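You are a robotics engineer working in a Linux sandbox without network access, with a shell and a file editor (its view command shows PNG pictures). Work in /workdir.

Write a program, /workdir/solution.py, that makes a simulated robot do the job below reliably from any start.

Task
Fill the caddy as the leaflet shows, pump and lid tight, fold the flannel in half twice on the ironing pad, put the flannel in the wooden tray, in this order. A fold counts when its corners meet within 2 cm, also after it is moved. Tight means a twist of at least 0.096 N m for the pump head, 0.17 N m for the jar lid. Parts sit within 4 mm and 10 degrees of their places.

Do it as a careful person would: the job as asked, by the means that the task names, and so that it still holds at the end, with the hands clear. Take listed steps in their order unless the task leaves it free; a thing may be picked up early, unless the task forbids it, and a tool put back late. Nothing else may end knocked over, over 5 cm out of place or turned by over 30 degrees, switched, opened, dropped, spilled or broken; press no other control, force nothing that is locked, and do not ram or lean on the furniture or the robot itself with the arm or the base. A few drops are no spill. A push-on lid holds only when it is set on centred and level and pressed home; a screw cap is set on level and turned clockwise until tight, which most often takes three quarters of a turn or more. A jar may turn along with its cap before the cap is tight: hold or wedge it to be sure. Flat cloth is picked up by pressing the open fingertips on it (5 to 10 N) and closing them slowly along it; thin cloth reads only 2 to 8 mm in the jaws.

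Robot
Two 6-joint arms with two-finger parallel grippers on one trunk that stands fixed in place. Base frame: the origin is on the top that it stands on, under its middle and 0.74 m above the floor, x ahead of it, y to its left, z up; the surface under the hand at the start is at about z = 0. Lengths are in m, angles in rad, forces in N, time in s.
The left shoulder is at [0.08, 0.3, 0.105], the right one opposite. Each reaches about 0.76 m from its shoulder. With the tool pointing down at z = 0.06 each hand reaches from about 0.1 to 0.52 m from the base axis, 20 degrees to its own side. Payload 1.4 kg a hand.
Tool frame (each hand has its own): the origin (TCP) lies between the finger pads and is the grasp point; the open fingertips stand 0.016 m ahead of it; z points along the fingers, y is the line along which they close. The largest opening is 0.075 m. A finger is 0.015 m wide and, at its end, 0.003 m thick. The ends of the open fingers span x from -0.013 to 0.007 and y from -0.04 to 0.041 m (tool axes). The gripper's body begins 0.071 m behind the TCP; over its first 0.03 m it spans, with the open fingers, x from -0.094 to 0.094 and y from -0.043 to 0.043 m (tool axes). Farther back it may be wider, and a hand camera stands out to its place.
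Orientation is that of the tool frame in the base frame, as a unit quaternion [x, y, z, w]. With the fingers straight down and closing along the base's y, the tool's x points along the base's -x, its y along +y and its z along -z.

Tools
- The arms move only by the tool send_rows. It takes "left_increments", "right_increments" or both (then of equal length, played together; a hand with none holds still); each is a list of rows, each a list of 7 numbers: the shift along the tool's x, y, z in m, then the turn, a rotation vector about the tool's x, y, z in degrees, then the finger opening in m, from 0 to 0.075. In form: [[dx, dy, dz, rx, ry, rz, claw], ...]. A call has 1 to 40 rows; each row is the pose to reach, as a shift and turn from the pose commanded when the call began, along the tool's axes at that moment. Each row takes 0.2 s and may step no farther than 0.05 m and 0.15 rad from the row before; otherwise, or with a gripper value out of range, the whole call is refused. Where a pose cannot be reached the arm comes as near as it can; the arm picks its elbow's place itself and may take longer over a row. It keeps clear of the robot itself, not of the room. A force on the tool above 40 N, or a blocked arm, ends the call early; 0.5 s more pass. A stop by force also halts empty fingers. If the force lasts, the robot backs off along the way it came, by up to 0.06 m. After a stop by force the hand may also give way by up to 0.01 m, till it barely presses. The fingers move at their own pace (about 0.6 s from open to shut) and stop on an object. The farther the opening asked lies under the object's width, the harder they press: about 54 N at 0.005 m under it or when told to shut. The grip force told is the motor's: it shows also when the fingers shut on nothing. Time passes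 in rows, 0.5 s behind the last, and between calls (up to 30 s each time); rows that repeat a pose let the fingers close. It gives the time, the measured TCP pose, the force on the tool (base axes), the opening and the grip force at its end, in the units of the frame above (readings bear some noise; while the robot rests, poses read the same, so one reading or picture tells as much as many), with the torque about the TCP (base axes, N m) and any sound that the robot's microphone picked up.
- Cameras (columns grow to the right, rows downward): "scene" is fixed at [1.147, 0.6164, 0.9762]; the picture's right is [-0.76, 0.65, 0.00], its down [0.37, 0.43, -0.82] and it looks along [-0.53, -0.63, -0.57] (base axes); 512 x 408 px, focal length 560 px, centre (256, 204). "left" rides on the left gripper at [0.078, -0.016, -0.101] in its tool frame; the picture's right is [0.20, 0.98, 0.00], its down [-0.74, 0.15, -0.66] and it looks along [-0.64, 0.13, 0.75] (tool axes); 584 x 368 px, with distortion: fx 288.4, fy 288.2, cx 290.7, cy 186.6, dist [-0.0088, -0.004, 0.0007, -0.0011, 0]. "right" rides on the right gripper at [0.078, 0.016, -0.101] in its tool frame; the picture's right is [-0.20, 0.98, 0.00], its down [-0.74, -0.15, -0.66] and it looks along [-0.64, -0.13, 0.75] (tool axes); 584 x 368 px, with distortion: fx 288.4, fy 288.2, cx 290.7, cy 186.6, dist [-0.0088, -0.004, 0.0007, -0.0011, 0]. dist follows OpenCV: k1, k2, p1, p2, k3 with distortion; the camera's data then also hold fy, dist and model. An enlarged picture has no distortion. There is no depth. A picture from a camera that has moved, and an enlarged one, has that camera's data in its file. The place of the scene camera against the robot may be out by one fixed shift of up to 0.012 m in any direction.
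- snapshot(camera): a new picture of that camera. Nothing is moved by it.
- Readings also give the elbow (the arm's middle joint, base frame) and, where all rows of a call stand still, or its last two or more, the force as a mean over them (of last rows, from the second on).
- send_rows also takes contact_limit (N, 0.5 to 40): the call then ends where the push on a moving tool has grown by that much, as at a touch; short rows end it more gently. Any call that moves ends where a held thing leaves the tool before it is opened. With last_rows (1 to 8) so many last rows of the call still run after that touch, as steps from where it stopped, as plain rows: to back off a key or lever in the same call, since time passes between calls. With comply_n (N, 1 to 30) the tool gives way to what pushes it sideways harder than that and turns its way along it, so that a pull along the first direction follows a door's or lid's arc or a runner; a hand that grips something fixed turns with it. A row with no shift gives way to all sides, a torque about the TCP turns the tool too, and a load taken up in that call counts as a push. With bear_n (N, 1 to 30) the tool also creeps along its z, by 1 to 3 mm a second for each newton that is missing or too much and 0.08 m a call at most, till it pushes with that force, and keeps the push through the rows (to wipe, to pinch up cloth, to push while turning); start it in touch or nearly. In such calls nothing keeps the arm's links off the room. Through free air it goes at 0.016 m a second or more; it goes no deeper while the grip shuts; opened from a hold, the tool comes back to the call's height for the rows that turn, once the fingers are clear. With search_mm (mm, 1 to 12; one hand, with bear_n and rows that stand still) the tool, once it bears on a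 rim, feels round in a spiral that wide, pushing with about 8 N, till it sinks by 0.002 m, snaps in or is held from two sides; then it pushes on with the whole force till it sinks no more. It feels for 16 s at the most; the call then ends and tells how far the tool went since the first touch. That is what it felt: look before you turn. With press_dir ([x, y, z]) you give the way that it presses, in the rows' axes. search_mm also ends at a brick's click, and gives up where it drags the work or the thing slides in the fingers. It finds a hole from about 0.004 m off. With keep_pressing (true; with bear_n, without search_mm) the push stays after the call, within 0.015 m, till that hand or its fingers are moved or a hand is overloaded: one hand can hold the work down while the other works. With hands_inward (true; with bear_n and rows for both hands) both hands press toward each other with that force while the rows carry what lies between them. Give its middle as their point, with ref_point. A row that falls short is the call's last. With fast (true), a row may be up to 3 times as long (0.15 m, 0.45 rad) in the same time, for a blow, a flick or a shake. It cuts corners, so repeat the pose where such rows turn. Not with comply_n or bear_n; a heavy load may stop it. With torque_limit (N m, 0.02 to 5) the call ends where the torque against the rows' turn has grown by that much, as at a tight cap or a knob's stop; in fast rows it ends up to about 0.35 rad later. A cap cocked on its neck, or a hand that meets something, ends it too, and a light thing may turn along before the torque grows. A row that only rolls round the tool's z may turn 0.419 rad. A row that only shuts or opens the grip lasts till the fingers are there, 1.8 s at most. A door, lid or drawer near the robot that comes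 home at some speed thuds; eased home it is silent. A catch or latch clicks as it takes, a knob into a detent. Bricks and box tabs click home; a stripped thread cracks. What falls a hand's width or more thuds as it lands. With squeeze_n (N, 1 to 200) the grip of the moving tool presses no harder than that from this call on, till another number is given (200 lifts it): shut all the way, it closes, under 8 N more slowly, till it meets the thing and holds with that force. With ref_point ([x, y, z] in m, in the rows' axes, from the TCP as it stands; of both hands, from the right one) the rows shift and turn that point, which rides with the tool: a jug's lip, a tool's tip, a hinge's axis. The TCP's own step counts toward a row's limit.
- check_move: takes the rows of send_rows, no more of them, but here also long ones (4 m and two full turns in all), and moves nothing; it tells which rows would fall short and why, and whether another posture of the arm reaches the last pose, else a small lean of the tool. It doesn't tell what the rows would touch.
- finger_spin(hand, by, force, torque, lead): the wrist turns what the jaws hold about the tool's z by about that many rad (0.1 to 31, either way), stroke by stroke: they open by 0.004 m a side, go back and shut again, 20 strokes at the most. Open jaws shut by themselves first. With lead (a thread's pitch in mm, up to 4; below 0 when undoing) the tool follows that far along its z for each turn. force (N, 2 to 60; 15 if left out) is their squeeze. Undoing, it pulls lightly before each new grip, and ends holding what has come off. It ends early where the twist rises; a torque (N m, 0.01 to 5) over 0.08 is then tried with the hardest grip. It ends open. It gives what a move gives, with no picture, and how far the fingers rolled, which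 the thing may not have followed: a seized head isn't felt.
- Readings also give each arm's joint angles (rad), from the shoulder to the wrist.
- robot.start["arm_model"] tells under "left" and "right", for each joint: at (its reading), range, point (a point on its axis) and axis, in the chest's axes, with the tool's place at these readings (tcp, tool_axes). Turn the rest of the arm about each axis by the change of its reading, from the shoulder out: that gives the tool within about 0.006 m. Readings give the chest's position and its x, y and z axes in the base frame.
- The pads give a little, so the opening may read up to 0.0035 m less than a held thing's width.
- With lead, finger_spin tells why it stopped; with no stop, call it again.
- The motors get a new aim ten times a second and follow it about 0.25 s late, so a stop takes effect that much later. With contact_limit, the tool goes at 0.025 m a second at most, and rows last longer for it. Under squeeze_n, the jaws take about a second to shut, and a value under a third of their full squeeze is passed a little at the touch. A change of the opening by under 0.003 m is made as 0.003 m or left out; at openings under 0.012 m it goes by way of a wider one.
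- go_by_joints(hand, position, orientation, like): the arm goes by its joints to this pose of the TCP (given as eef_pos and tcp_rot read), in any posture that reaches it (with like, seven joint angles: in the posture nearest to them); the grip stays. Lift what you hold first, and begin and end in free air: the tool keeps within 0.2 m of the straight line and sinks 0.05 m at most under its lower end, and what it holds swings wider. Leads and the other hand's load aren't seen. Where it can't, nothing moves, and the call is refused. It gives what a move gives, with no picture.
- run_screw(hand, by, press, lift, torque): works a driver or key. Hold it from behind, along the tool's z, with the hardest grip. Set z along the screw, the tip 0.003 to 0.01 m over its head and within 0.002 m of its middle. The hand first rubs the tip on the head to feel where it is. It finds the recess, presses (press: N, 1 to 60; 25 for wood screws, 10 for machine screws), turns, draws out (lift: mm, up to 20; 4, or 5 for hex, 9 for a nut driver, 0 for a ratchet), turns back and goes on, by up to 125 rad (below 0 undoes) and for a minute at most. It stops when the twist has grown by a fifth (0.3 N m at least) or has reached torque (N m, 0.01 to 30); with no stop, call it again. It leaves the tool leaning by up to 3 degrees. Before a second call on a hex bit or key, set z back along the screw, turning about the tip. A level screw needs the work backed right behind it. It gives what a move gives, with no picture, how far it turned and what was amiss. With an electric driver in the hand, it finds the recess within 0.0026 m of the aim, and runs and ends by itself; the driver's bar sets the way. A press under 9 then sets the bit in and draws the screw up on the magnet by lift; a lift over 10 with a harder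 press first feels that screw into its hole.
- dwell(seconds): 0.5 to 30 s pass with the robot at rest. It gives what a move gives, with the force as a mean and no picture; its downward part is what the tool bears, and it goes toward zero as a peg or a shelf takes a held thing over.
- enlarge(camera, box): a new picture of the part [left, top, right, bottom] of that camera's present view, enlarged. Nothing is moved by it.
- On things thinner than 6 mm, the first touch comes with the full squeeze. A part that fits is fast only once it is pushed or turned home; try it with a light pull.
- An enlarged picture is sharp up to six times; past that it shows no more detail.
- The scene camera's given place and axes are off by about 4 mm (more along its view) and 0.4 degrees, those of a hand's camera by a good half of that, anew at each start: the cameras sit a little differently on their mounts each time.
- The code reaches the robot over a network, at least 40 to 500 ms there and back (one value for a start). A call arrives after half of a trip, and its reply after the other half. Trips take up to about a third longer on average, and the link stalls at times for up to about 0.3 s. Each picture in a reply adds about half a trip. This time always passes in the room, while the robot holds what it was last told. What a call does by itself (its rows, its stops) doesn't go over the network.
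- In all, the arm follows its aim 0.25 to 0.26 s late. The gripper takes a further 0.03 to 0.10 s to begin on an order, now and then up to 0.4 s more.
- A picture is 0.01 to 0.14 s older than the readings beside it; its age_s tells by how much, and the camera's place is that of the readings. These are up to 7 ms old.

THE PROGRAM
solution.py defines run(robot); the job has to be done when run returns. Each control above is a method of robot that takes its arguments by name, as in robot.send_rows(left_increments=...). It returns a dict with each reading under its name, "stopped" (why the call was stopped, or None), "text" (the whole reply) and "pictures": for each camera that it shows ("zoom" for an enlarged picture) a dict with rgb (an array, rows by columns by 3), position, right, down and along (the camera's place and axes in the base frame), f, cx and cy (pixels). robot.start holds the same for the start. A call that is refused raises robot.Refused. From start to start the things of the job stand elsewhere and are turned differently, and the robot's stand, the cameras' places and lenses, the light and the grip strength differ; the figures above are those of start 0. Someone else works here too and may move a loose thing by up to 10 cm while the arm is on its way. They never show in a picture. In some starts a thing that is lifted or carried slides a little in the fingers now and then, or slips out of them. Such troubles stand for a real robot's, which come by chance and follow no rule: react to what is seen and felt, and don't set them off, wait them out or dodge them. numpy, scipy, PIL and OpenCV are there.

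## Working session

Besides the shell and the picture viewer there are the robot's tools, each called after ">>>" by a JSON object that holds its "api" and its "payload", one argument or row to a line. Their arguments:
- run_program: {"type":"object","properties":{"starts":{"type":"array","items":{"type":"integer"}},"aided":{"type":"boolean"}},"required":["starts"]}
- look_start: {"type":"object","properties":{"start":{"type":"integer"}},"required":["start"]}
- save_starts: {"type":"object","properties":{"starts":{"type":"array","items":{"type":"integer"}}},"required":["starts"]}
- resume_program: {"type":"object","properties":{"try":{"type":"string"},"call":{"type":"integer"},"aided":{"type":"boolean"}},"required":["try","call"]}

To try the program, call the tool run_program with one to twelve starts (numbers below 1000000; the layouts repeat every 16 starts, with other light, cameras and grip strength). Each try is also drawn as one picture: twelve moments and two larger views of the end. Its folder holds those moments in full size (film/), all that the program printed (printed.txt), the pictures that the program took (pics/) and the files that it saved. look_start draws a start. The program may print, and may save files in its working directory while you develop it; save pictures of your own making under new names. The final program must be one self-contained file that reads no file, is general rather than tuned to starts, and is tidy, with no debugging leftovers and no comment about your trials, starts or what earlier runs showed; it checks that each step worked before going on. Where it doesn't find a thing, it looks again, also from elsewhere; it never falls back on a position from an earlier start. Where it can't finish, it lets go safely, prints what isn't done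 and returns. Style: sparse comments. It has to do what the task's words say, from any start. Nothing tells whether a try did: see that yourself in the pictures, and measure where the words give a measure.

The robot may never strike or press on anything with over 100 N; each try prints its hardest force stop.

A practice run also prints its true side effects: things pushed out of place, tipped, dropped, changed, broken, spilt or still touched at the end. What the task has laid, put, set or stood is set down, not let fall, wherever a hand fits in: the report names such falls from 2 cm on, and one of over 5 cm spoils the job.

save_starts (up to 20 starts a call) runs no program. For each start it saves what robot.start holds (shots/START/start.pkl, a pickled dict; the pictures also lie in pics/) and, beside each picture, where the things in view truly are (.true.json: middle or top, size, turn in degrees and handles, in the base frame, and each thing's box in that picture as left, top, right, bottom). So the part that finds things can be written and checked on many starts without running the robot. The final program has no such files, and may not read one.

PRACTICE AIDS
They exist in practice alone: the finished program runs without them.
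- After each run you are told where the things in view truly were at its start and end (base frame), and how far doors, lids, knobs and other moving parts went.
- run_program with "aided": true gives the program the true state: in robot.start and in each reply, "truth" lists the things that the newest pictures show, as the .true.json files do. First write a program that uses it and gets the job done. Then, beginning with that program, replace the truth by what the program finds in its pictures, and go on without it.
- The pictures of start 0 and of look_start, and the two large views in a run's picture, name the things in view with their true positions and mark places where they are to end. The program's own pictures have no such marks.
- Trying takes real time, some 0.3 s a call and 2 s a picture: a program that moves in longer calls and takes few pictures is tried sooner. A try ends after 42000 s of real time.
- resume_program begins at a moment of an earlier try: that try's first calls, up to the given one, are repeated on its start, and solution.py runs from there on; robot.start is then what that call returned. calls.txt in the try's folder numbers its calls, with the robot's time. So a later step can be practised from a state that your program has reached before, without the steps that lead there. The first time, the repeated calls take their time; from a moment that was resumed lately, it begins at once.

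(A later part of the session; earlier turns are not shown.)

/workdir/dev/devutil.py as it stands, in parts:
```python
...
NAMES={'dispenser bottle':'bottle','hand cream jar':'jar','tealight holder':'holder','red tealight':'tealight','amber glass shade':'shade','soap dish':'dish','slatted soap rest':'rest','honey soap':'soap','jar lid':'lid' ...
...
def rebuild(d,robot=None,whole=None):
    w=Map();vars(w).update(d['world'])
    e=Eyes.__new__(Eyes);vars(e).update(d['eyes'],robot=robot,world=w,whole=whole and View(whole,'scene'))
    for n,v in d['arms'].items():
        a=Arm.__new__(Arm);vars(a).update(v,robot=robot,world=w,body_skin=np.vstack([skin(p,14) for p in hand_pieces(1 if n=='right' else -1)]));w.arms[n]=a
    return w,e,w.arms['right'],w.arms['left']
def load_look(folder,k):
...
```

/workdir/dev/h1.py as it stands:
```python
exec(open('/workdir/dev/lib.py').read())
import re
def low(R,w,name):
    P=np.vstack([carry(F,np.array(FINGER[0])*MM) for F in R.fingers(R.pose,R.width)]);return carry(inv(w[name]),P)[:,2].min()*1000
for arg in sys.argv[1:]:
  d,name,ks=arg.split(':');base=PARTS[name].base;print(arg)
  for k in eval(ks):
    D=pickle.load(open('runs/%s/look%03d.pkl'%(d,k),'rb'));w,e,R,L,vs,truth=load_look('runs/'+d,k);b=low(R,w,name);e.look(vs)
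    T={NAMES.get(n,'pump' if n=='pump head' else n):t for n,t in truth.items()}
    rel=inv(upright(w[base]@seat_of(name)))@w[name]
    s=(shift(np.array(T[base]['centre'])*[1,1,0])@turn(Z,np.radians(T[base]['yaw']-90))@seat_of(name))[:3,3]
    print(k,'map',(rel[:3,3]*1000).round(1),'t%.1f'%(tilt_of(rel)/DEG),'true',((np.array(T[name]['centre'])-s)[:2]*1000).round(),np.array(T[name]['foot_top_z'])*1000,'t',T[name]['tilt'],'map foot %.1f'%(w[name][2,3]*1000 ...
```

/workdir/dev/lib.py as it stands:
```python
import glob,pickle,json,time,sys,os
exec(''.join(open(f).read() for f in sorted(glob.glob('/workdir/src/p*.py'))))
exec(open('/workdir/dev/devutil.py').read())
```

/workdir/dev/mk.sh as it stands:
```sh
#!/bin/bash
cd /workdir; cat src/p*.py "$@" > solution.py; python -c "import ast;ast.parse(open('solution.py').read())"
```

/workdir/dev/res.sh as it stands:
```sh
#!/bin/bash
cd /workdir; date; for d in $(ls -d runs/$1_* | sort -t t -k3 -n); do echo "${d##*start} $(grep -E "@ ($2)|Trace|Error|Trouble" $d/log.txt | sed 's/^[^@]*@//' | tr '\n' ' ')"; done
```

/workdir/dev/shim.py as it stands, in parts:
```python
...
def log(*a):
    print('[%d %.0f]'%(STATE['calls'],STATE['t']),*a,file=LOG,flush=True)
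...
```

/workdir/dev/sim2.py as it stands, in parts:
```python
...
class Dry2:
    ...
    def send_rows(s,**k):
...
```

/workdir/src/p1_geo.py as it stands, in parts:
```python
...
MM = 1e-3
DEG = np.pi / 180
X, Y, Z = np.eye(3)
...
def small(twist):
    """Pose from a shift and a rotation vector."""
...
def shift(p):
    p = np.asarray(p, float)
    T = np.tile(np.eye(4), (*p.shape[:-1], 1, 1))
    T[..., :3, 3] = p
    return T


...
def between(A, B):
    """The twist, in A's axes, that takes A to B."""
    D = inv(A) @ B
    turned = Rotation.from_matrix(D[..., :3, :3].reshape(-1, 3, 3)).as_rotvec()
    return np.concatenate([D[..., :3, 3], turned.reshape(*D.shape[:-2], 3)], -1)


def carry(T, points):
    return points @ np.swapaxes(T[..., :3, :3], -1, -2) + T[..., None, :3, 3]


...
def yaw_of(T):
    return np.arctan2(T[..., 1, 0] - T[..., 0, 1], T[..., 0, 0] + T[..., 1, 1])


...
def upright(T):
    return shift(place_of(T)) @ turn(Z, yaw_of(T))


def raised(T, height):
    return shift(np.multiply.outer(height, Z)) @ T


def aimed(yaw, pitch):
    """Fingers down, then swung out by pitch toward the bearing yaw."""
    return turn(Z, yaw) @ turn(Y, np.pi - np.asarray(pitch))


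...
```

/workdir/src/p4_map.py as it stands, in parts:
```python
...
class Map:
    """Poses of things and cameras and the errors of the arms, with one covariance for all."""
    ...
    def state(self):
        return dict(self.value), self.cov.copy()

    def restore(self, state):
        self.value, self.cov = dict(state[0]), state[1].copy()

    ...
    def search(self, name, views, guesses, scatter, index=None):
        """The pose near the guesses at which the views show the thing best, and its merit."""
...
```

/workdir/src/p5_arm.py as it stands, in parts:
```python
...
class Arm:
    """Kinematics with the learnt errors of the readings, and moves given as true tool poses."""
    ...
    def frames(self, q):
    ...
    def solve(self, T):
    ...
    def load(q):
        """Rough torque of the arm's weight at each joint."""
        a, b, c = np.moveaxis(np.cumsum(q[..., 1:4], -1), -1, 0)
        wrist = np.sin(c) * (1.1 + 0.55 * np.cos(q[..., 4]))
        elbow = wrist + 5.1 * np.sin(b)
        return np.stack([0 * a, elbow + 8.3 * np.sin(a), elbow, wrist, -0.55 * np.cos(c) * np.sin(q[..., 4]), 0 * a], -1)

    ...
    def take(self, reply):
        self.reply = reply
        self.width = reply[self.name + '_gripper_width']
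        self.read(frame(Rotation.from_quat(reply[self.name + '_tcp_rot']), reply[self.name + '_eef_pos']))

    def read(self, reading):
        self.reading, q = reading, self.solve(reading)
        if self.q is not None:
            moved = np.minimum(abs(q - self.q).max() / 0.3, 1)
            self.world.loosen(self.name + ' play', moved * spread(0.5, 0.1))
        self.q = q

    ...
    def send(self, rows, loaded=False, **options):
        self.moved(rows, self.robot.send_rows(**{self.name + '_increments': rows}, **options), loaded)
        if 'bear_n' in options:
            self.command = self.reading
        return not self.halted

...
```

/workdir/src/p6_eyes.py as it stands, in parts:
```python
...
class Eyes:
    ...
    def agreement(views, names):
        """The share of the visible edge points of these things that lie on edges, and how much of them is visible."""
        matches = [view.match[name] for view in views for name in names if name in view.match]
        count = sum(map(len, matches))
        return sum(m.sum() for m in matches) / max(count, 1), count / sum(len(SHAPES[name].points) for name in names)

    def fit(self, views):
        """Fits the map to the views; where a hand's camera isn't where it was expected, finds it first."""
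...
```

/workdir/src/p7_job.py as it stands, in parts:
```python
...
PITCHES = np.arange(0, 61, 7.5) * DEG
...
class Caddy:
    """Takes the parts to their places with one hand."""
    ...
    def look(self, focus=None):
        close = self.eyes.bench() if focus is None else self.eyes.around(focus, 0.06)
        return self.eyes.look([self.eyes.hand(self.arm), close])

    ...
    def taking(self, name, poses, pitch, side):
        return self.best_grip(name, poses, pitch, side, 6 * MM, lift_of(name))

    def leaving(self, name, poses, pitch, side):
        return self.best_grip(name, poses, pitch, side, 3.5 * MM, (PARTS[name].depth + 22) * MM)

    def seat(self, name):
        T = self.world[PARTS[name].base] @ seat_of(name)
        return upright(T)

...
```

```bash
cd /workdir; awk '/> install tealight/,0' runs/034_start12/log.txt | grep -v CKPT | sed 's/right_//; s/ M\[[^]]*\]//; s/send_rows/sr/; s/|| .*ERR/ERR/' | cut -c1-150 | head -62; python dev/h1.py "034_start12:tealight:range(121,128)"
```

```text
[639 995] > install tealight
[639 995] > plan tealight
[639 995] < plan Grip(m10.8 pitch15 yaw-30 side0 way[0. 0. 1.]) None cpu 0.5
[639 995] > grasp tealight
[640 1002]    sr 14 {} r p[ 461.9 -549.    70.7] F[-4.8  1.5 -1.7] w49.3 g0  stops so far: 5
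[642 1002] look#118 cpu 3.0 MOVED ['soap'] tea8 soa5 sha7 fin10 ERR bottle[-14  -2   0] jar[-12  -2   0] holder[-12  -2  -1] tealight[-11  -2   0] sha
[642 1002] < grasp False cpu 3.1
[642 1002] > plan tealight
[642 1002] < plan Grip(m10.8 pitch15 yaw-30 side0 way[0. 0. 1.]) None cpu 0.5
[642 1002] > grasp tealight
[643 1007]    sr 1 {} r p[ 464.6 -550.3   71.5] F[-2.7  1.4 -0.5] w49.3 g0  stops so far: 5
[645 1007] look#119 cpu 0.3  tea7 soa7 sha7 fin10 ERR bottle[-14  -2   0] jar[-12  -2   0] holder[-12  -2  -1] tealight[-11  -2   0] shade[-11  -1   0
[646 1009]    sr 6 {} r p[ 465.1 -550.9   40.7] F[ 0.1 -1.1  0.1] w49.3 g0  stops so far: 5
[648 1009] look#120 cpu 0.1  tea8 soa9 sha7 fin10 ERR bottle[-14  -2   0] jar[-12  -2   0] holder[-12  -2  -1] tealight[-12  -2   0] shade[-11  -1   0
[649 1011]    sr 6 {} r p[ 464.7 -551.2   31.6] F[-1.3  1.1  0. ] w49.3 g0  stops so far: 5
[650 1012]    sr 4 {} r p[ 465.1 -550.9   28.2] F[-1.  -0.4  0.1] w49.3 g0  stops so far: 5
[651 1014]    sr 4 {} r p[ 464.6 -550.4   24.2] F[ 1.4 -0.8  0.6] w49.3 g0  stops so far: 5
[652 1016]    sr 2 {'squeeze_n': 12} r p[ 465.  -550.5   22. ] F[ 0.1 -0.3  0.6] w36.4 g9  stops so far: 5
[652 1016] < grasp True cpu 0.7
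[653 1017]    sr 2 {} r p[ 464.2 -549.5   30.3] F[-3.8  3.8 -1.9] w36.4 g8  stops so far: 5
[653 1017] > bring
[654 1021]    sr 18 {} r p[ 193.8 -634.8   74.8] F[ 0.9 -1.6  0.8] w36.4 g8  stops so far: 5
[656 1021] look#121 cpu 0.9  cad10 lea2 bot2 lid7 dis10 res9 hol9 tea10 jar10 soa6 blo9 sha7 ERR bottle[-14  -2   0] jar[-12  -2   0] holder[-12  -2  
[657 1024]    sr 2 {} r p[ 192.4 -634.6   67.6] F[ 2.6 -5.   2.3] w36.4 g8  stops so far: 5
[659 1024] look#122 cpu 0.4  cad10 lea3 bot2 lid6 dis9 res10 hol8 tea10 jar9 soa6 blo10 sha8 ERR bottle[-14  -2   0] jar[-12  -2   0] holder[-12  -2  
[660 1026]    sr 8 {} r p[ 191.8 -634.7   65.4] F[-0.6  4.3 -0.8] w36.4 g8  stops so far: 5
[661 1029]    sr 8 {} r p[ 192.9 -635.9   67.1] F[-0.1  0.3  1.2] w36.4 g8  stops so far: 5
[662 1031]    sr 8 {} r p[ 192.4 -634.2   62.3] F[-0.1 -0.6 -0.1] w36.4 g8  stops so far: 5
[664 1031] look#123 cpu 0.5  cad10 lea2 bot2 lid6 dis9 res10 hol8 tea10 jar9 soa5 blo10 ERR bottle[-14  -2   0] jar[-12  -2   0] holder[-12  -2  -1] t
[665 1034]    sr 8 {} r p[ 192.1 -635.    62.9] F[-0.1  0.   0.6] w36.4 g8  stops so far: 5
[667 1034] look#124 cpu 0.5  cad10 lea2 bot2 lid7 dis9 res9 hol8 tea10 jar9 soa6 blo10 ERR bottle[-14  -2   0] jar[-12  -2   0] holder[-12  -2  -1] te
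[668 1035]    sr 3 {} r p[ 191.7 -635.8   57.9] F[-0.2 -1.3  2.1] w36.4 g8  stops so far: 5
[669 1038]    sr 9 {} r p[ 192.2 -634.4   58.1] F[ 0.  -1.8  2. ] w36.4 g8  stops so far: 5
[669 1038]    bear z 35.6 [0,1] t0.6
[670 1040]    sr 9 {} r p[ 193.3 -635.1   58.2] F[ 1.6 -1.8  1.3] w36.4 g8  stops so far: 5
[670 1040]    bear z 35.7 [1,0] t0.7
[671 1042]    sr 9 {} r p[ 194.9 -635.9   58.3] F[ 1.4 -5.   1.5] w36.4 g9  stops so far: 5
[671 1042]    bear z 35.8 [2,-1] t0.6
[672 1045]    sr 9 {} r p[ 194.5 -636.8   58.3] F[ 1.  -2.8  1.1] w36.4 g9  stops so far: 5
[672 1045]    bear z 35.8 [2,-2] t0.4
[672 1045] @ LOW teal o0 s4 FAIL [2,-1,5] t0 24s [189,-671]89
[673 1046]    sr 5 {} r p[ 191.8 -634.9   69.2] F[ 2.5 -5.8  0.3] w36.4 g9  stops so far: 5
[674 1047]    sr 1 {} r p[ 191.9 -635.6   69.3] F[ 0.5 -0.7  1.1] w36.4 g8  stops so far: 5
[676 1047] look#125 cpu 0.4  cad10 lea3 bot4 lid6 dis10 res9 hol6 tea10 jar9 soa5 blo9 sha6 ERR bottle[-13  -2   0] jar[-12  -2   0] holder[-13   0  -
[677 1050]    sr 8 {} r p[ 191.7 -635.5   64.9] F[ 0.  -1.   0.2] w36.4 g8  stops so far: 5
[678 1052]    sr 8 {} r p[ 193.3 -634.1   63.9] F[-1.6  3.2 -1. ] w36.4 g8  stops so far: 5
[679 1054]    sr 8 {} r p[ 192.4 -634.6   62.8] F[-1.2  3.8 -0.3] w36.4 g8  stops so far: 5
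[681 1054] look#126 cpu 0.4  cad10 lea5 bot2 lid6 dis9 res9 hol6 tea10 jar9 soa6 blo10 sha10 ERR bottle[-13  -2   0] jar[-12  -2   0] holder[-13   0  
[682 1057]    sr 8 {} r p[ 193.1 -634.8   62.8] F[-2.6  4.3 -1.3] w36.4 g8  stops so far: 5
[683 1060]    sr 8 {} r p[ 192.8 -634.7   64.1] F[-0.1 -0.6  0.8] w36.4 g8  stops so far: 5
[685 1060] look#127 cpu 0.5  cad10 lea5 bot1 lid7 dis9 res9 hol6 tea9 jar9 soa5 blo9 sha10 ERR bottle[-13  -2   0] jar[-12  -2   0] holder[-13   0  -1
[686 1061]    sr 3 {} r p[ 191.9 -636.    58.2] F[ 0.2 -1.1  1.4] w36.4 g8  stops so far: 5
[687 1064]    sr 9 {} r p[ 193.  -633.9   58.3] F[ 0.9 -2.   1.8] w36.4 g8  stops so far: 5
[687 1064]    bear z 35.9 [1,1] t0.6
[688 1066]    sr 9 {} r p[ 191.7 -635.1   58.2] F[ 0.4 -1.6  2.1] w36.4 g8  stops so far: 5
[688 1066]    bear z 35.8 [-1,0] t0.6
[689 1068]    sr 9 {} r p[ 193.2 -636.4   58.5] F[-0.3 -3.3  1.1] w36.4 g9  stops so far: 5
[689 1068]    bear z 36.1 [1,-1] t0.6
[690 1071]    sr 9 {} r p[ 193.9 -637.    58.5] F[ 0.8 -2.3  1.8] w36.4 g8  stops so far: 5
[690 1071]    bear z 36.1 [2,-2] t0.7
[690 1071] @ LOW teal o0 s4 FAIL [2,-1,5] t1 24s [189,-671]89
[691 1072]    sr 5 {} r p[ 191.2 -635.    69.4] F[-0.3 -0.3 -0.5] w36.4 g8  stops so far: 5
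034_start12:tealight:range(121,128)
121 map [ 1.   1.6 20.9] t1.3 true [2. 0.] [51. 67.] t 0 map foot 52.2 finger over foot 4.8 -> 4.0 pitch 14
122 map [-0.2  1.  13.3] t0.9 true [0. 1.] [43. 60.] t 0 map foot 44.5 finger over foot 4.0 -> 4.0 pitch 15
123 map [0.  1.2 8.6] t0.3 true [1. 1.] [38. 55.] t 1 map foot 39.9 finger over foot 4.0 -> 3.8 pitch 16
124 map [0.3 0.3 9. ] t0.1 true [0. 0.] [39. 56.] t 1 map foot 40.3 finger over foot 3.8 -> 3.8 pitch 16
125 map [ 0.8 -0.2 15.5] t0.2 true [0. 1.] [45. 62.] t 1 map foot 46.7 finger over foot 3.8 -> 3.7 pitch 15
126 map [0.5 1.3 9.2] t0.6 true [1. 3.] [39. 56.] t 1 map foot 40.5 finger over foot 3.7 -> 3.6 pitch 16
127 map [ 0.6  0.2 10.6] t0.1 true [0. 2.] [40. 57.] t 1 map foot 41.8 finger over foot 3.6 -> 3.7 pitch 16
```

```bash
cd /workdir; cat > dev/xi.py <<'E'

def experiment(robot):
    world=Map();R=Arm(robot,'right',world);cmd=R.reading;D=[]
    def go(qs,tag):
        nonlocal cmd
        T=R.frames(np.array(qs))[-1];s=between(cmd,T);rows=np.c_[s[:,:3],s[:,3:]/DEG,np.full(len(s),.075)].tolist()
        R.take(robot.send_rows(right_increments=rows));cmd=T[-1];D.append((tag,qs[-1],R.q,R.reading,cmd))
    def line(A,B,n): return R.solve(A@small(np.outer(np.arange(1,n+1)/n,between(A,B))))
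    G=shift([.25,-.6,.19])@aimed(-40*DEG,25*DEG);q0=R.solve(G)
    go(line(cmd,G,15),'start')
    for z in list(range(-1,-11,-1))+list(range(-9,1)): go([R.solve(raised(G,z*MM))],'stair %d'%z)
    for n in (4,4,10):
        go(line(cmd,raised(G,.012),3),'up');go(line(cmd,G,n),'down%d'%n);go([q0]*5,'wait')
    rng=np.random.default_rng(0)
    for amp,rep,n in ((.7,1,8),(.7,2,6),(1.2,1,10),(.5,2,6),(1.0,2,8)):
        for k in range(4):
            go([q0+rng.normal(size=6)*1.5*DEG]*2+[q0]*2,'come')
            a=np.repeat(np.linspace(amp,.1,n)*(-1)**np.arange(n),rep)
            go(list(q0+np.outer(a,[1,1,-1,1,1,1])*DEG)+[q0],'dither %s %s %s'%(amp,rep,n))
    pickle.dump(D,open('D.pkl','wb'))
E
dev/mk.sh dev/devutil.py dev/shim.py dev/xi.py
```

```text
(no output)
```

>>> {"api": "run_program", "payload": {
  "starts": [12,21],
  "aided": true
}}

```text
start 12: the program ran to its end; ended at 122 s after 70 calls; force stops 0; side effects: none; picture: runs/035_start12/film.png
truly, at the start (base frame, m): dispenser bottle middle [0.296, -0.75, 0.049], turned 95.0 degrees; hand cream jar middle [0.277, -0.589, 0.021], turned 87.0 degrees; tealight holder middle [0.37, -0.695, 0.017], turned 90.0 degrees; red tealight middle [0.465, -0.555, 0.008], turned 90.0 degrees; amber glass shade middle [0.394, -0.552, 0.028], turned 97.0 degrees; soap dish middle [0.447, -0.75, 0.008], turned -168.0 degrees; slatted soap rest middle [0.285, -0.522, 0.008], turned 90.0 degrees; honey soap middle [0.45, -0.641, 0.011], turned 178.0 degrees; pump head middle [0.285, -0.668, 0.051], turned 82.0 degrees; jar lid middle [0.341, -0.822, 0.007], turned 100.0 degrees; flannel middle [0.309, -0.305, 0.025], its own corners [[0.464, -0.442, 0.026], [0.446, -0.161, 0.027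], [0.163, -0.174, 0.025], [0.181, -0.455, 0.025]], 100% lying open; ironing pad top [0.31, -0.306, 0.022], turned 91.0 degrees; wooden tray top [0.226, 0.045, 0.005], turned 119.0 degrees; caddy leaflet middle [-0.034, -0.693, 0.133], turned 90.0 degrees; bamboo caddy middle [0.18, -0.665, 0.009], turned 90.0 degrees; pump block middle [0.279, -0.667, 0.027], turned 82.0 degrees
truly, at the end (base frame, m): dispenser bottle middle [0.296, -0.75, 0.049], turned 95.0 degrees; hand cream jar middle [0.277, -0.589, 0.021], turned 87.0 degrees; tealight holder middle [0.37, -0.695, 0.017], turned 90.0 degrees; red tealight middle [0.465, -0.555, 0.008], turned 90.0 degrees; amber glass shade middle [0.394, -0.552, 0.028], turned 97.0 degrees; soap dish middle [0.447, -0.75, 0.008], turned -168.0 degrees; slatted soap rest middle [0.285, -0.522, 0.008], turned 90.0 degrees; honey soap middle [0.45, -0.641, 0.011], turned 178.0 degrees; pump head middle [0.285, -0.668, 0.051], turned 82.0 degrees; jar lid middle [0.341, -0.822, 0.007], turned 100.0 degrees; flannel middle [0.309, -0.305, 0.025], its own corners [[0.464, -0.442, 0.026], [0.446, -0.161, 0.027], [0.163, -0.174, 0.025], [0.181, -0.455, 0.025]], 100% lying open; ironing pad top [0.31, -0.306, 0.022], turned 91.0 degrees; wooden tray top [0.226, 0.045, 0.005], turned 119.0 degrees; pump block middle [0.279, -0.667, 0.027], turned 82.0 degrees; bamboo caddy middle [0.18, -0.665, 0.009], turned 90.0 degrees; caddy leaflet middle [-0.034, -0.693, 0.133], turned 90.0 degrees

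start 21: the program ran to its end; ended at 123 s after 70 calls; force stops 0; side effects: none; picture: runs/035_start21/film.png
truly, at the start (base frame, m): dispenser bottle middle [0.344, -0.704, 0.049], turned 110.0 degrees; hand cream jar middle [0.33, -0.542, 0.021], turned 86.0 degrees; tealight holder middle [0.422, -0.648, 0.017], turned 89.0 degrees; red tealight middle [0.437, -0.567, 0.008], turned 52.0 degrees; amber glass shade middle [0.429, -0.47, 0.028], turned 73.0 degrees; soap dish middle [0.502, -0.695, 0.008], turned -170.0 degrees; slatted soap rest middle [0.338, -0.457, 0.008], turned 84.0 degrees; honey soap middle [0.513, -0.497, 0.011], turned 167.0 degrees; pump head middle [0.348, -0.619, 0.051], turned 93.0 degrees; jar lid middle [0.423, -0.746, 0.007], turned 97.0 degrees; flannel middle [0.309, -0.246, 0.025], its own corners [[0.465, -0.381, 0.026], [0.446, -0.101, 0.027], [0.162, -0.115, 0.025], [0.181, -0.396, 0.025]], 100% lying open; ironing pad top [0.31, -0.247, 0.022], turned 91.0 degrees; wooden tray top [0.295, 0.084, 0.005], turned 77.0 degrees; bamboo caddy middle [0.23, -0.615, 0.009], turned 90.0 degrees; pump block middle [0.342, -0.619, 0.027], turned 93.0 degrees; caddy leaflet middle [0.002, -0.656, 0.133], turned 100.0 degrees
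truly, at the end (base frame, m): dispenser bottle middle [0.344, -0.704, 0.049], turned 110.0 degrees; hand cream jar middle [0.33, -0.542, 0.021], turned 86.0 degrees; tealight holder middle [0.422, -0.648, 0.017], turned 89.0 degrees; red tealight middle [0.437, -0.567, 0.008], turned 52.0 degrees; amber glass shade middle [0.429, -0.47, 0.028], turned 73.0 degrees; soap dish middle [0.502, -0.695, 0.008], turned -170.0 degrees; slatted soap rest middle [0.338, -0.457, 0.008], turned 84.0 degrees; honey soap middle [0.513, -0.497, 0.011], turned 167.0 degrees; pump head middle [0.348, -0.619, 0.051], turned 93.0 degrees; jar lid middle [0.423, -0.746, 0.007], turned 97.0 degrees; flannel middle [0.309, -0.246, 0.025], its own corners [[0.465, -0.381, 0.026], [0.446, -0.101, 0.027], [0.162, -0.115, 0.025], [0.181, -0.396, 0.025]], 100% lying open; ironing pad top [0.31, -0.247, 0.022], turned 91.0 degrees; wooden tray top [0.295, 0.084, 0.005], turned 77.0 degrees; bamboo caddy middle [0.23, -0.615, 0.009], turned 90.0 degrees; pump block middle [0.342, -0.619, 0.027], turned 93.0 degrees; wooden tray middle [0.295, 0.084, 0.015], turned 77.0 degrees
```

```bash
cd /workdir; python - <<'E'
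import pickle,numpy as np
np.set_printoptions(precision=2,suppress=True,linewidth=200,floatmode='fixed',sign=' ')
A=[pickle.load(open('runs/035_start%d/D.pkl'%s,'rb')) for s in (12,21)]
for a,b in zip(*A):
    if a[0]=='come': continue
    print('%-15s'%a[0],*['%s %s'%(np.degrees(x[2]-x[1]),np.array2string((x[3]-x[4])[:3,3]*1000,precision=1)) for x in((a,b) if not a[0].startswith('stair') else (a,))])
E
```

```text
start           [-0.25 -0.25  0.20  0.34 -0.37 -0.32] [-1.8  1.6  0.1] [-0.08  0.43 -0.29  0.25  0.14 -0.04] [-0.5 -0.9 -1.3]
stair -1        [-0.20 -0.19  0.00  0.22 -0.21 -0.13] [-1.2  0.6  0.9]
stair -2        [-0.14  0.01 -0.35  0.46 -0.27 -0.10] [-0.5  0.6  1.4]
stair -3        [-0.11 -0.07 -0.32  0.31 -0.27 -0.14] [-0.2  0.3  1.8]
stair -4        [-0.12  0.04 -0.16  0.32 -0.20 -0.11] [-0.6  0.5  0.3]
stair -5        [-0.08  0.08 -0.38  0.33 -0.16 -0.07] [-0.1  0.0  1.2]
stair -6        [-0.17  0.08 -0.21  0.32 -0.40 -0.22] [-0.3  0.4  0.4]
stair -7        [-0.05  0.23 -0.53  0.50 -0.17 -0.05] [ 0.1  0.1  1.0]
stair -8        [-0.15  0.32 -0.43  0.39 -0.33 -0.23] [-0.0 -0.3  0.1]
stair -9        [-0.15  0.20 -0.35  0.43 -0.30 -0.12] [-0.3  0.2  0.3]
stair -10       [-0.10  0.34 -0.48  0.41 -0.28 -0.07] [ 0.3 -0.2  0.2]
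stair -9        [-0.13  0.28 -0.20  0.20 -0.29 -0.10] [ 0.1 -0.2 -0.7]
stair -8        [-0.13  0.23  0.08 -0.04 -0.29 -0.10] [ 0.1 -0.2 -1.7]
stair -7        [-0.06  0.18  0.30 -0.22 -0.29 -0.15] [ 0.4 -0.0 -2.4]
stair -6        [-0.09  0.11  0.14 -0.14 -0.28 -0.16] [ 0.3 -0.2 -1.2]
stair -5        [-0.13  0.07  0.38 -0.17 -0.29 -0.10] [-0.2  0.3 -2.2]
stair -4        [-0.04  0.06  0.31 -0.18 -0.19 -0.14] [ 0.1  0.2 -1.8]
stair -3        [-0.11  0.02  0.31 -0.22 -0.29 -0.19] [-0.0  0.0 -1.5]
stair -2        [-0.09 -0.08  0.35 -0.34 -0.23 -0.01] [ 0.2 -0.1 -1.0]
stair -1        [-0.07 -0.07  0.03 -0.10 -0.14 -0.00] [ 0.1 -0.2  0.4]
stair 0         [-0.11 -0.15  0.20 -0.11 -0.24 -0.03] [-0.2  0.3  0.0]
up              [-0.09 -0.13 -0.03  0.01 -0.14 -0.02] [-0.2  0.1  0.9] [ 0.09 -0.35  0.53 -0.32  0.08  0.11] [-0.1  0.9 -0.4]
down4           [-0.01  0.45 -0.46  0.51 -0.20 -0.02] [ 0.4  0.3 -0.7] [-0.05  0.36 -0.25  0.20  0.08  0.01] [-0.2 -0.7 -1.0]
wait            [-0.00  0.43 -0.44  0.51 -0.19 -0.01] [ 0.4  0.4 -0.7] [-0.10  0.42 -0.31  0.27 -0.03 -0.02] [-0.2 -0.7 -1.1]
up              [-0.07 -0.11 -0.04 -0.08 -0.20  0.02] [ 0.3 -0.1  1.0] [ 0.07 -0.36  0.51 -0.29  0.08  0.09] [-0.2  0.9 -0.3]
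down4           [-0.03  0.46 -0.33  0.38 -0.20 -0.04] [ 0.4  0.1 -1.3] [-0.04  0.35 -0.35  0.19  0.01  0.08] [ 0.2 -0.8 -0.4]
wait            [-0.06  0.44 -0.30  0.38 -0.22 -0.06] [ 0.2  0.1 -1.3] [-0.02  0.32 -0.22  0.09  0.02  0.10] [ 0.3 -0.7 -0.8]
up              [ 0.08 -0.12  0.09 -0.13 -0.08  0.13] [ 0.7  0.4  0.4] [ 0.07 -0.36  0.45 -0.31  0.01  0.11] [ 0.1  0.8  0.1]
down10          [-0.10  0.35 -0.16  0.33 -0.21  0.00] [-0.2  0.3 -1.5] [ 0.03  0.26 -0.09 -0.03  0.13  0.09] [ 0.3 -0.7 -1.0]
wait            [-0.09  0.33 -0.13  0.33 -0.20  0.01] [-0.2  0.4 -1.5] [ 0.03  0.25 -0.06 -0.05  0.13  0.09] [ 0.3 -0.7 -1.1]
dither 0.7 1 8  [-0.04  0.09 -0.06  0.01  0.04  0.09] [-0.1 -0.4 -0.2] [-0.04  0.05 -0.04  0.02  0.04  0.09] [-0.2 -0.2 -0.1]
dither 0.7 1 8  [-0.03 -0.14  0.16 -0.15  0.03 -0.00] [-0.3 -0.1  0.1] [ 0.08 -0.04  0.06 -0.01  0.06  0.09] [ 0.2  0.4 -0.1]
dither 0.7 1 8  [ 0.15 -0.02  0.17 -0.17  0.33  0.07] [ 0.1 -0.1 -0.7] [ 0.04  0.00  0.07 -0.07 -0.11  0.09] [ 0.6  0.3 -0.3]
dither 0.7 1 8  [-0.02  0.03  0.12 -0.01  0.06 -0.17] [-0.5 -0.0 -0.8] [ 0.10 -0.01  0.02  0.08  0.00  0.23] [ 0.4  0.8 -0.1]
dither 0.7 2 6  [ 0.09 -0.20  0.51 -0.50  0.38  0.27] [-0.2 -0.3 -1.1] [ 0.02  0.48 -0.59  0.47  0.02  0.09] [ 0.4 -0.4 -0.2]
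dither 0.7 2 6  [-0.05 -0.16  0.36 -0.30  0.21  0.05] [-0.8 -0.4 -0.7] [-0.03  0.14  0.06 -0.09 -0.03  0.21] [ 0.2 -0.3 -1.0]
dither 0.7 2 6  [ 0.02  0.17 -0.03  0.07  0.01 -0.01] [ 0.1 -0.0 -0.9] [-0.03  0.09 -0.06 -0.09 -0.06  0.01] [ 0.3 -0.6 -0.1]
dither 0.7 2 6  [ 0.16  0.10  0.13 -0.17  0.25  0.09] [ 0.5 -0.2 -1.1] [ 0.17 -0.03  0.40 -0.34  0.28  0.25] [ 0.4  0.2 -1.6]
dither 1.2 1 10 [-0.02 -0.08  0.22 -0.11  0.02  0.00] [-0.3  0.2 -0.6] [ 0.04 -0.13  0.45 -0.38  0.13  0.04] [-0.1  0.0 -1.3]
dither 1.2 1 10 [ 0.06 -0.11  0.25 -0.15  0.29 -0.02] [-0.6 -0.0 -0.6] [ 0.08  0.16 -0.02  0.06  0.04  0.05] [ 0.4  0.2 -0.9]
dither 1.2 1 10 [ 0.06 -0.03  0.08 -0.11  0.14  0.06] [ 0.1 -0.1 -0.2] [ 0.12  0.15 -0.07  0.13  0.21  0.05] [ 0.1  0.2 -0.7]
dither 1.2 1 10 [ 0.05 -0.22  0.29 -0.19  0.22  0.04] [-0.5  0.2 -0.1] [-0.05  0.09  0.04 -0.03 -0.06  0.10] [ 0.0 -0.1 -0.7]
dither 0.5 2 6  [-0.02 -0.23  0.37 -0.20 -0.05  0.02] [-0.3  0.6 -0.4] [ 0.03  0.15  0.08 -0.21  0.06  0.15] [ 0.5 -0.6 -1.1]
dither 0.5 2 6  [ 0.05 -0.05  0.08 -0.06  0.11 -0.10] [-0.1 -0.0 -0.1] [-0.04  0.16 -0.21  0.22 -0.14  0.12] [ 0.2  0.2  0.0]
dither 0.5 2 6  [-0.04 -0.12  0.20 -0.13 -0.03  0.11] [-0.2  0.2 -0.2] [ 0.07  0.18  0.01 -0.10 -0.01  0.20] [ 0.8 -0.2 -1.0]
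dither 0.5 2 6  [ 0.00 -0.10  0.39 -0.32  0.07 -0.25] [-0.3 -0.2 -1.2] [ 0.10  0.18  0.02 -0.07  0.11 -0.05] [ 0.5 -0.3 -1.1]
dither 1.0 2 8  [ 0.02 -0.02  0.13 -0.09  0.03  0.04] [-0.0  0.1 -0.5] [ 0.07  0.17 -0.04 -0.02  0.17  0.27] [ 0.3 -0.3 -0.8]
dither 1.0 2 8  [ 0.02  0.01  0.07 -0.03  0.04  0.00] [-0.0  0.1 -0.4] [-0.02 -0.11  0.06  0.01 -0.08 -0.13] [-0.2  0.3  0.3]
dither 1.0 2 8  [-0.17 -0.01  0.19 -0.22 -0.29 -0.22] [-0.1 -0.5 -0.7] [-0.06  0.14 -0.07  0.03 -0.04  0.18] [ 0.0 -0.3 -0.5]
dither 1.0 2 8  [-0.06  0.01  0.13 -0.01 -0.09 -0.06] [-0.3  0.2 -0.7] [ 0.07  0.26 -0.01 -0.14 -0.03  0.06] [ 1.0 -0.5 -1.3]
```

```bash
cd /workdir; sed -n '/> install holder/,$p' runs/034_start6/log.txt | grep -v CKPT | sed 's/right_//; s/ M\[[^]]*\]//; s/send_rows/sr/; s/stops so far.*//' | cut -c1-210 | head -30; for s in 6 21; do grep -h "@ TW" runs/034_start$s/log.txt | sed 's/^[^@]*@ TW//; s/before//' | tr '\n' ';'; echo; done; grep -E "look#|plan" runs/034_start24/log.txt | head -3 | cut -c1-330
```

```text
[376 618] > install holder
[376 618] > plan holder
[376 618] < plan Grip(m11.4 pitch0 yaw60 side0 way[0. 0. 1.]) None cpu 0.5
[376 618] > grasp holder
[377 625]    sr 27 {} r p[ 423.6 -672.9   97.3] F[-8.7  5.7 -4.1] w62.1 g0  
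[379 625] look#70 cpu 0.3  fla10 pad10 dis6 res9 hol8 tea7 soa9 blo9 fin10 || cad9 fla10 pad9 lea10 bot8 dis7 res10 hol10 tea8 soa9 blo9 pum9 lid10 sha7 ERR bottle[-4 -5  0] jar[-6 -7  0] holder[-5 -4 -1] teali
[380 628]    sr 8 {} r p[ 401.6 -652.8   58.4] F[-6.2  5.8 -0.5] w62.1 g0  
[382 628] look#71 cpu 0.2  cad9 fla9 pad10 dis6 res8 hol8 tea7 soa7 blo9 sha5 fin9 || cad10 dis10 res10 hol9 tea8 blo9 sha10 ERR bottle[-4 -5  0] jar[-6 -7  0] holder[-5 -4 -1] tealight[-5 -3  0] shade[-6 -3 -1
[383 630]    sr 9 {} r p[ 418.  -663.1   53.5] F[-1.4  1.5  1.7] w62.1 g0  
[384 632]    sr 6 {} r p[ 411.3 -658.6   35.7] F[ 5.1 -3.8  2.8] w62.1 g0  
[385 635]    sr 2 {'squeeze_n': 35} r p[ 408.8 -657.1   31.3] F[-3.4  3.5  0.1] w31.9 g35  
[386 636]    sr 2 {} r p[ 407.8 -656.6   30.8] F[-2.1  1.9 -0.4] w61.7 g0  
[387 637]    sr 5 {} r p[ 402.9 -652.9   66.3] F[-1.8  1.6 -1.9] w61.7 g0  
[389 637] look#72 cpu 2.8  cad9 fla10 pad10 dis5 res9 hol3 tea6 soa6 blo8 sha6 fin10 || cad9 fla10 pad9 lea10 bot8 dis7 res10 hol3 tea8 soa9 blo10 pum9 lid10 sha8 ERR bottle[-4 -5  0] jar[-6 -7  0] holder[ -5 -
[389 637] < grasp False cpu 3.6
[389 637] > plan holder
[389 637] < plan Grip(m11.1 pitch0 yaw60 side0 way[0. 0. 1.]) None cpu 0.4
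[389 637] > grasp holder
[390 642]    sr 2 {} r p[ 423.9 -670.4   89.8] F[-6.2  6.2 -3.8] w61.7 g0  
[392 642] look#73 cpu 2.6  fla10 pad10 dis4 res8 hol3 tea5 soa3 blo9 fin10 || cad8 fla10 pad10 lea10 bot7 dis7 res10 hol2 tea8 soa9 blo10 pum9 lid10 sha8 ERR bottle[-4 -5  0] jar[-6 -7  0] holder[ -5 -11  -9] t
[393 646]    sr 7 {} r p[ 399.9 -653.5   52.5] F[ 4.8 -2.6  0.1] w61.7 g0  
[395 646] look#74 cpu 3.7  cad9 fla10 pad10 dis5 res9 hol3 tea6 soa4 blo9 sha6 fin9 || cad10 dis10 res10 hol2 tea8 blo9 sha10 ERR bottle[-4 -5  0] jar[-6 -7  0] holder[ -5 -11  -9] tealight[-5 -3  0] shade[-6 -
[396 653]    sr 9 {} r p[ 414.  -664.1   50.9] F[-2.   1.8 -1.8] w61.7 g0  
[397 654]    sr 5 {} r p[ 413.4 -664.2   43.1] F[ 6.2 -5.7  1.1] w61.7 g0  
[398 655]    sr 2 {} r p[ 412.2 -663.4   39.3] F[-0.3 -0.7 -0.2] w61.7 g0  
[399 657]    sr 2 {'squeeze_n': 35} r p[ 412.3 -663.6   40.6] F[ 2.7 -0.8  1.8] w32.0 g33  
[400 658]    sr 2 {} r p[ 412.1 -663.6   40.1] F[ 0.9 -1.2  0.5] w62.0 g0  
[401 660]    sr 5 {} r p[ 411.1 -663.4   81.8] F[ 3.1 -4.8  1.9] w62.0 g0  
[403 660] look#75 cpu 2.6  fla10 pad10 dis7 res8 hol3 tea7 soa8 blo8 fin10 || cad9 fla10 pad10 lea10 bot7 dis7 res10 hol5 tea8 soa9 blo10 pum9 lid10 sha8 ERR bottle[-4 -5  0] jar[-6 -7  0] holder[-6 -6 -9] teal
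[403 660] < grasp False cpu 9.2
 pump 140 N8 0.01  355 [229,-613]90; pump 40 N8 -0.05  219 [233,-621]91; pump 145 N8 0.03  177 [233,-621]91; pump 145 N8 0.07  33 [233,-621]91; pump 60 N8 0.03  249 [233,-621]91; pump 145 N22 0.06  190 [233,-621]91; pump 20 N22 0.08  45 [233,-621]91; pump 145 N22 0.18  25 [233,-621]91; pump 50 N22 0.21  356 [233,-621]91; pump 145 N22 0.29  356 [233,-621]91; pump 20 N22 0.18  355 [233,-621]91; pump 13 N22 0.15  356 [233,-621]91; lid 95 N8 0.05  69 [233,-621]91; lid 105 N8 0.06  339 [233,-622]91; lid 105 N8 0.03  246 [233,-622]91; lid 105 N8 0.05  147 [233,-622]91; lid 105 N36 0.1  46 [233,-622]91; lid 105 N36 0.31  300 [234,-621]90; lid 34 N36 0.26  249 [234,-621]90;
 pump 130 N8 0.05  338 [230,-615]90; pump 40 N8 0.03  210 [230,-615]90; pump 145 N8 0.02  171 [230,-615]90; pump 150 N8 0.02  28 [230,-615]90; pump 55 N8 0.0  239 [230,-615]90; pump 150 N22 0.06  185 [230,-615]90; pump 150 N22 0.12  35 [230,-615]90; pump 65 N22 0.16  338 [230,-615]90; pump 150 N22 0.15  339 [230,-615]90; pump 30 N22 0.18  339 [230,-615]90; lid 95 N8 0.03  17 [230,-615]90; lid 130 N8 0.09  285 [230,-615]90; lid 130 N8 0.06  158 [230,-615]90; lid 135 N36 0.08  30 [230,-615]90; lid 130 N36 0.21  256 [230,-615]90; lid 40 N36 None  197 [230,-616]90; lid 40 N32 None  197 [231,-617]90; lid 40 N29 None  197 [231,-617]90; lid 40 N26 None  197 [232,-619]90; lid 40 N24 None  197 [232,-621]90; lid 40 N21 None  198 [233,-623]90; lid 40 N19 0.21  197 [233,-623]90; lid 40 N19 None  198 [233,-625]90; lid 40 N17 0.27  197 [233,-625]90;
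[5 12] look#1 cpu 2.5  cad9 fla10 pad9 lea4 bot6 lid7 dis7 res9 hol6 tea7 jar8 soa9 blo9 sha7 pum7 || cad9 fla10 pad10 lea5 lid9 dis7 res10 hol7 tea8 jar7 soa7 sha6 fin10 ERR bottle[-12  -8   0] jar[-10  -6   0] holder[-10  -7  -1] tealight[-10  -8   0] shade[-10  -9   0] dish[-10  -8   0] rest[-10  -7   0] soap[-11  -9   0] lid
[6 12] look#2 cpu 0.6  cad9 fla10 pad9 bot6 lid7 dis7 res9 hol6 tea7 jar8 soa9 blo9 sha7 pum7 || cad9 fla10 pad10 lid9 dis7 res10 hol7 tea8 jar7 soa7 sha7 fin10 || cad8 fla9 pad9 tra8 lea8 bot8 lid8 dis8 res8 hol9 tea8 jar9 soa7 blo8 sha8 pum8 ERR bottle[-11  -9   0] jar[-10  -7   0] holder[-10  -7  -1] tealight[-10  -9   0] sha
[6 12] > plan bottle
```

```bash
cd /workdir; cat > dev/h7.py <<'E'
exec(open('/workdir/dev/lib.py').read())
import re
def terr(w,name,truth):
    t={NAMES.get(n,'pump' if n=='pump head' else n):t for n,t in truth.items()};ref=[n for n in w.things if n in t and n not in(name,'pump','leaflet','pad','tray','flannel') and w.parent[n] is None]
    e=lambda n:carry(w[n],t[n]['size'][2]/2*Z[None])[0]-t[n]['centre']
    return norm((e(name)-np.median([e(n) for n in ref],0))[:2])*1000
for d in sys.argv[1:]:
    n=0
    for l in open('runs/%s/log.txt'%d):
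        m=re.search(r"look#(\d+) .*MOVED \['(\w+)'",l)
        if not m or n>=4: continue
        n+=1;k,name=int(m[1]),m[2];w,e,R,L,vs,truth=load_look('runs/'+d,k);st=w.state();e0=terr(w,name,truth);y0=yaw_of(w[name]);e.fit(vs)
        s0=[np.round(e.agreement([v],[name]),2).tolist() for v in vs];w.restore(st);mv=e.look(vs)
        print(d[4:],k,name,'err %.0f'%e0,s0,'->',mv,'err %.0f dyaw %.0f'%(terr(w,name,truth),(yaw_of(w[name])-y0)/DEG),[np.round(e.agreement([v],[name]),2).tolist() for v in vs],flush=True)
E
(timeout 570 python dev/h7.py 034_start2 034_start9 034_start6 > /tmp/o1 2>&1 &  timeout 570 python dev/h7.py 034_start12 034_start15 034_start21 > /tmp/o2 2>&1; wait); cat /tmp/o1 /tmp/o2
```

```text
start2 11 soap err 1 [[0.17, 0.14], [0.0, 0.0]] -> ['soap'] err 1 dyaw 154 [[0.59, 0.12], [0.0, 0.0]]
start2 12 soap err 1 [[0.39, 0.23], [0.27, 0.25]] -> ['soap'] err 1 dyaw -155 [[0.56, 0.26], [0.7, 0.33]]
start2 14 soap err 1 [[0.14, 0.23], [0.0, 0.0]] -> [] err 1 dyaw -0 [[0.14, 0.23], [0.0, 0.0]]
start2 16 soap err 1 [[0.28, 0.14], [0.0, 0.0]] -> ['soap'] err 5 dyaw -182 [[0.88, 0.15], [0.0, 0.0]]
start9 12 soap err 2 [[0.36, 0.16], [0.0, 0.0]] -> ['soap'] err 3 dyaw -10 [[0.52, 0.17], [0.0, 0.0]]
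start9 53 holder err 0 [[0.41, 0.33], [0.0, 0.0]] -> ['holder', 'soap'] err 6 dyaw -0 [[0.52, 0.36], [0.0, 0.0]]
start9 61 holder err 5 [[0.48, 0.08], [0.42, 0.69]] -> ['holder'] err 1 dyaw -0 [[0.52, 0.09], [0.83, 0.69]]
start9 93 caddy err 7 [[0.68, 0.07], [0.32, 0.39]] -> ['caddy'] err 1 dyaw 0 [[0.85, 0.08], [0.87, 0.39]]
start6 20 caddy err 7 [[0.15, 0.02], [0.34, 0.68]] -> ['caddy'] err 1 dyaw 1 [[0.92, 0.02], [0.94, 0.68]]
start12 35 block err 5 [[0.0, 0.04], [0.46, 0.75]] -> ['block'] err 1 dyaw 269 [[0.25, 0.03], [0.97, 0.75]]
start12 56 shade err 1 [[0.14, 0.13], [0.0, 0.0]] -> ['shade'] err 13 dyaw -0 [[0.67, 0.16], [0.0, 0.0]]
start12 58 shade err 13 [[0.3, 0.16], [0.0, 0.0]] -> ['shade'] err 1 dyaw 0 [[0.71, 0.16], [0.0, 0.0]]
start12 85 caddy err 7 [[1.0, 0.04], [0.35, 0.29]] -> ['caddy'] err 2 dyaw -1 [[0.64, 0.04], [0.79, 0.27]]
start15 23 block err 2 [[0.0, 0.0], [0.37, 0.75]] -> [] err 0 dyaw -0 [[0.0, 0.0], [0.94, 0.75]]
start15 107 tealight err 0 [[0.32, 0.17], [0.0, 0.0]] -> ['tealight'] err 23 dyaw 0 [[0.61, 0.27], [0.0, 0.0]]
start15 108 tealight err 23 [[0.37, 0.29], [0.0, 0.0]] -> ['tealight'] err 25 dyaw 0 [[0.54, 0.27], [0.0, 0.0]]
start15 109 tealight err 25 [[0.19, 0.14], [0.0, 0.0]] -> ['tealight'] err 26 dyaw -0 [[0.73, 0.21], [0.0, 0.0]]
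start21 86 holder err 72 [[0.03, 0.63], [0.11, 0.5]] -> ['holder'] err 13 dyaw 0 [[0.22, 0.57], [0.9, 0.59]]
start21 87 holder err 13 [[0.15, 0.62], [0.4, 0.41]] -> ['holder'] err 1 dyaw -0 [[0.71, 0.62], [0.88, 0.48]]
start21 131 tealight err 1 [[0.45, 0.42], [0.0, 0.0]] -> ['tealight'] err 42 dyaw 0 [[0.71, 0.41], [0.0, 0.0]]
start21 132 tealight err 42 [[0.23, 0.29], [0.0, 0.0]] -> ['tealight'] err 39 dyaw -0 [[0.72, 0.4], [0.0, 0.0]]
```

```bash
cd /workdir; grep -B3 "lid 40 N36" runs/034_start21/log.txt | cut -c1-420; echo; awk '/@ TW pump 140/,/look#20/' runs/034_start6/log.txt | sed 's/ M\[[^]]*\]//; s/send_rows/sr/; s/stops so far.*//; s/cpu.*//' | cut -c1-150; cat > /tmp/a.py <<'E'
exec(open('/workdir/dev/lib.py').read())
for k in range(70,75):
    w,e,R,L=rebuild(pickle.load(open('runs/034_start6/look%03d.pkl'%k,'rb'))['state']);print(k,R.reply['right_eef_pos'],R.reading[:3,3],(R.q/DEG).round(1),np.degrees(R.reply['right_joint angles']).round(1),(R.tip*1000).round(),(w['holder'][:3,3]*1000).round())
w,e,R,L=rebuild(pickle.load(open('runs/034_start24/ckpt6.pkl','rb')));C=Caddy(w,e,R)
print([round(C.taking('bottle',upright(w['bottle']),p,0).merit*1000) for p in PITCHES],[round(C.leaving('bottle',C.seat('bottle'),p,0).merit*1000) for p in PITCHES])
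for n in w.things: print(n,(w[n][:3,3]*1000).round(),round(yaw_of(w[n])/DEG),end='; ')
E
python /tmp/a.py
```

```text
[379 641] < grasp True cpu 0.8
[380 646]    send_rows 23 {} r p[ 224.8 -650.5   66.6] F[ 0.3 -0.8  1.8] M[0. 0. 0.] w50.8 g52 stopped in row 23 (right hand): the arm was blocked; the commanded pose is now the measured one stops so far: 1 | stopped in row 23 (right hand): the arm was blocked; the commanded pose is now the measured one
[380 646]    bear z 38.1 [-2,-2] t0.5
[380 646] @ TW lid 40 N36 None before 197 [230,-616]90

[73 106] @ TW pump 140 N8 0.01 before 355 [229,-613]90
[73 106] > release bottle
[74 107]    sr 2 {} r p[ 221.9 -731.8  125.6] F[ 0.  -1.4 -0.6] w69.8 g0  
[75 109]    sr 6 {} r p[ 239.4 -718.6  166.2] F[-4.8  5.2 -4.3] w69.8 g0  
[75 109] < release None 
[75 109] > sweep pump
[75 109] < sweep 0.6981317007977318 Grip(m10.2 pitch45 yaw-110 side0 way[0. 0. 1.]) 
[75 109] > grasp pump
[76 112]    sr 9 {} r p[ 221.1 -722.9  179.6] F[-1.3  1.5 -1.8] w69.8 g0  
[78 112] look#18 
[79 115]    sr 6 {} r p[ 221.6 -722.8  155.2] F[0.2 0.  0.3] w69.8 g0  
[81 115] look#19 
[82 118]    sr 7 {} r p[ 221.8 -723.9  143.8] F[0.3 0.3 1. ] w69.8 g0  
[83 120]    sr 5 {} r p[ 222.5 -722.7  138.8] F[ 0.4 -1.   1.2] w69.8 g0  
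[84 121]    sr 2 {} r p[ 222.1 -723.5  135.4] F[ 0.7 -0.8  2. ] w69.8 g0  
[85 122]    sr 2 {'squeeze_n': 200} r p[ 221.4 -723.8  135.9] F[ 0.1 -0.6  0.8] w29.6 g59  
[85 122] < grasp True 
[86 126]    sr 16 {} r p[ 229.3 -731.3  125.2] F[-5.6  5.9  5.6] w29.6 g60  
[86 126]    bear z 93.7 [3,-5] t0.8
[87 128]    sr 5 {} r p[ 230.2 -736.   128.7] F[ 6.6 -6.4  4. ] w29.6 g59  
[87 128]    bear z 96.8 [4,-10] t2.2
[87 128] @ TW pump 40 N8 -0.05 before 219 [233,-621]91
[87 128] > release bottle
[88 129]    sr 2 {} r p[ 232.2 -735.5  127.9] F[-0.9 -0.3 -0.4] w69.7 g0  
[89 131]    sr 6 {} r p[ 227.3 -725.6  171.1] F[ 4.8 -4.9  2.6] w69.7 g0  
[89 131] < release None 
[89 131] > sweep pump
[89 131] < sweep 2.6179938779914944 Grip(m8.8 pitch30 yaw-0 side0 way[0. 0. 1.]) 
[89 131] > grasp pump
[90 138]    sr 30 {} r p[ 213.2 -731.2  173.2] F[-1.4  8.6 -4.5] w69.7 g0  
[92 138] look#20 
70 [0.4236, -0.6729, 0.0973] [ 0.4245 -0.6735  0.0984] [ -40.1   51.4   24.3   94.5    2.6 -100.5] [ -40.1   51.2    0.    38.7   80.5   92.7 -100.4] [ 424. -666.   71.] [ 411. -652.   -0.]
71 [0.4016, -0.6528, 0.0584] [ 0.4025 -0.6525  0.0586] [ -39.9   49.2   36.6   92.     2.6 -100.5] [ -39.9   49.     0.    50.7   78.    92.7 -100.6] [ 399. -642.   34.] [ 411. -652.   -0.]
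72 [0.4029, -0.6529, 0.0663] [ 0.4028 -0.6538  0.0669] [ -39.9   46.6   39.5   89.4    2.7 -100.1] [ -39.8   46.3    0.    54.    75.2   92.8 -100.1] [ 401. -644.   43.] [ 411. -652.   -0.]
73 [0.4239, -0.6704, 0.0898] [ 0.4234 -0.6697  0.088 ] [ -39.8   52.    25.4   94.5    2.8 -100.3] [ -39.8   51.8    0.    39.3   80.4   92.8 -100.3] [ 422. -660.   62.] [ 411. -652.   -0.]
74 [0.3999, -0.6535, 0.0525] [ 0.4004 -0.6535  0.0523] [ -40.3   50.    36.4   92.2    2.2 -101. ] [ -40.3   49.8    0.    50.6   78.2   92.3 -101. ] [ 398. -642.   29.] [ 411. -652.   -0.]
[-1000, -1000, -1000, -9, 10, 10, 9, 7, -3] [-46, -1000, -38, -46, -49, -44, -36, -32, -32]
caddy [ 220. -622.   -0.] 0; flannel [ 321. -265.    0.] 1; pad [ 323. -267.    0.] -1; tray [356.  50.   0.] -17; leaflet [ 134. -721.   -0.] -177; bottle [ 323. -744.   -0.] 0; lid [ 438. -769.   -0.] 0; dish [ 491. -680.    0.] 6; rest [ 358. -474.   -0.] -97; holder [ 410. -652.   -0.] 0; tealight [ 379. -566.    0.] 0; jar [ 314. -556.   -0.] 0; soap [ 488. -582.    0.] 177; block [ 322. -647.    0.] -83; shade [ 493. -487.    0.] 0; pump [ 322. -647.   55.] 10; 
```

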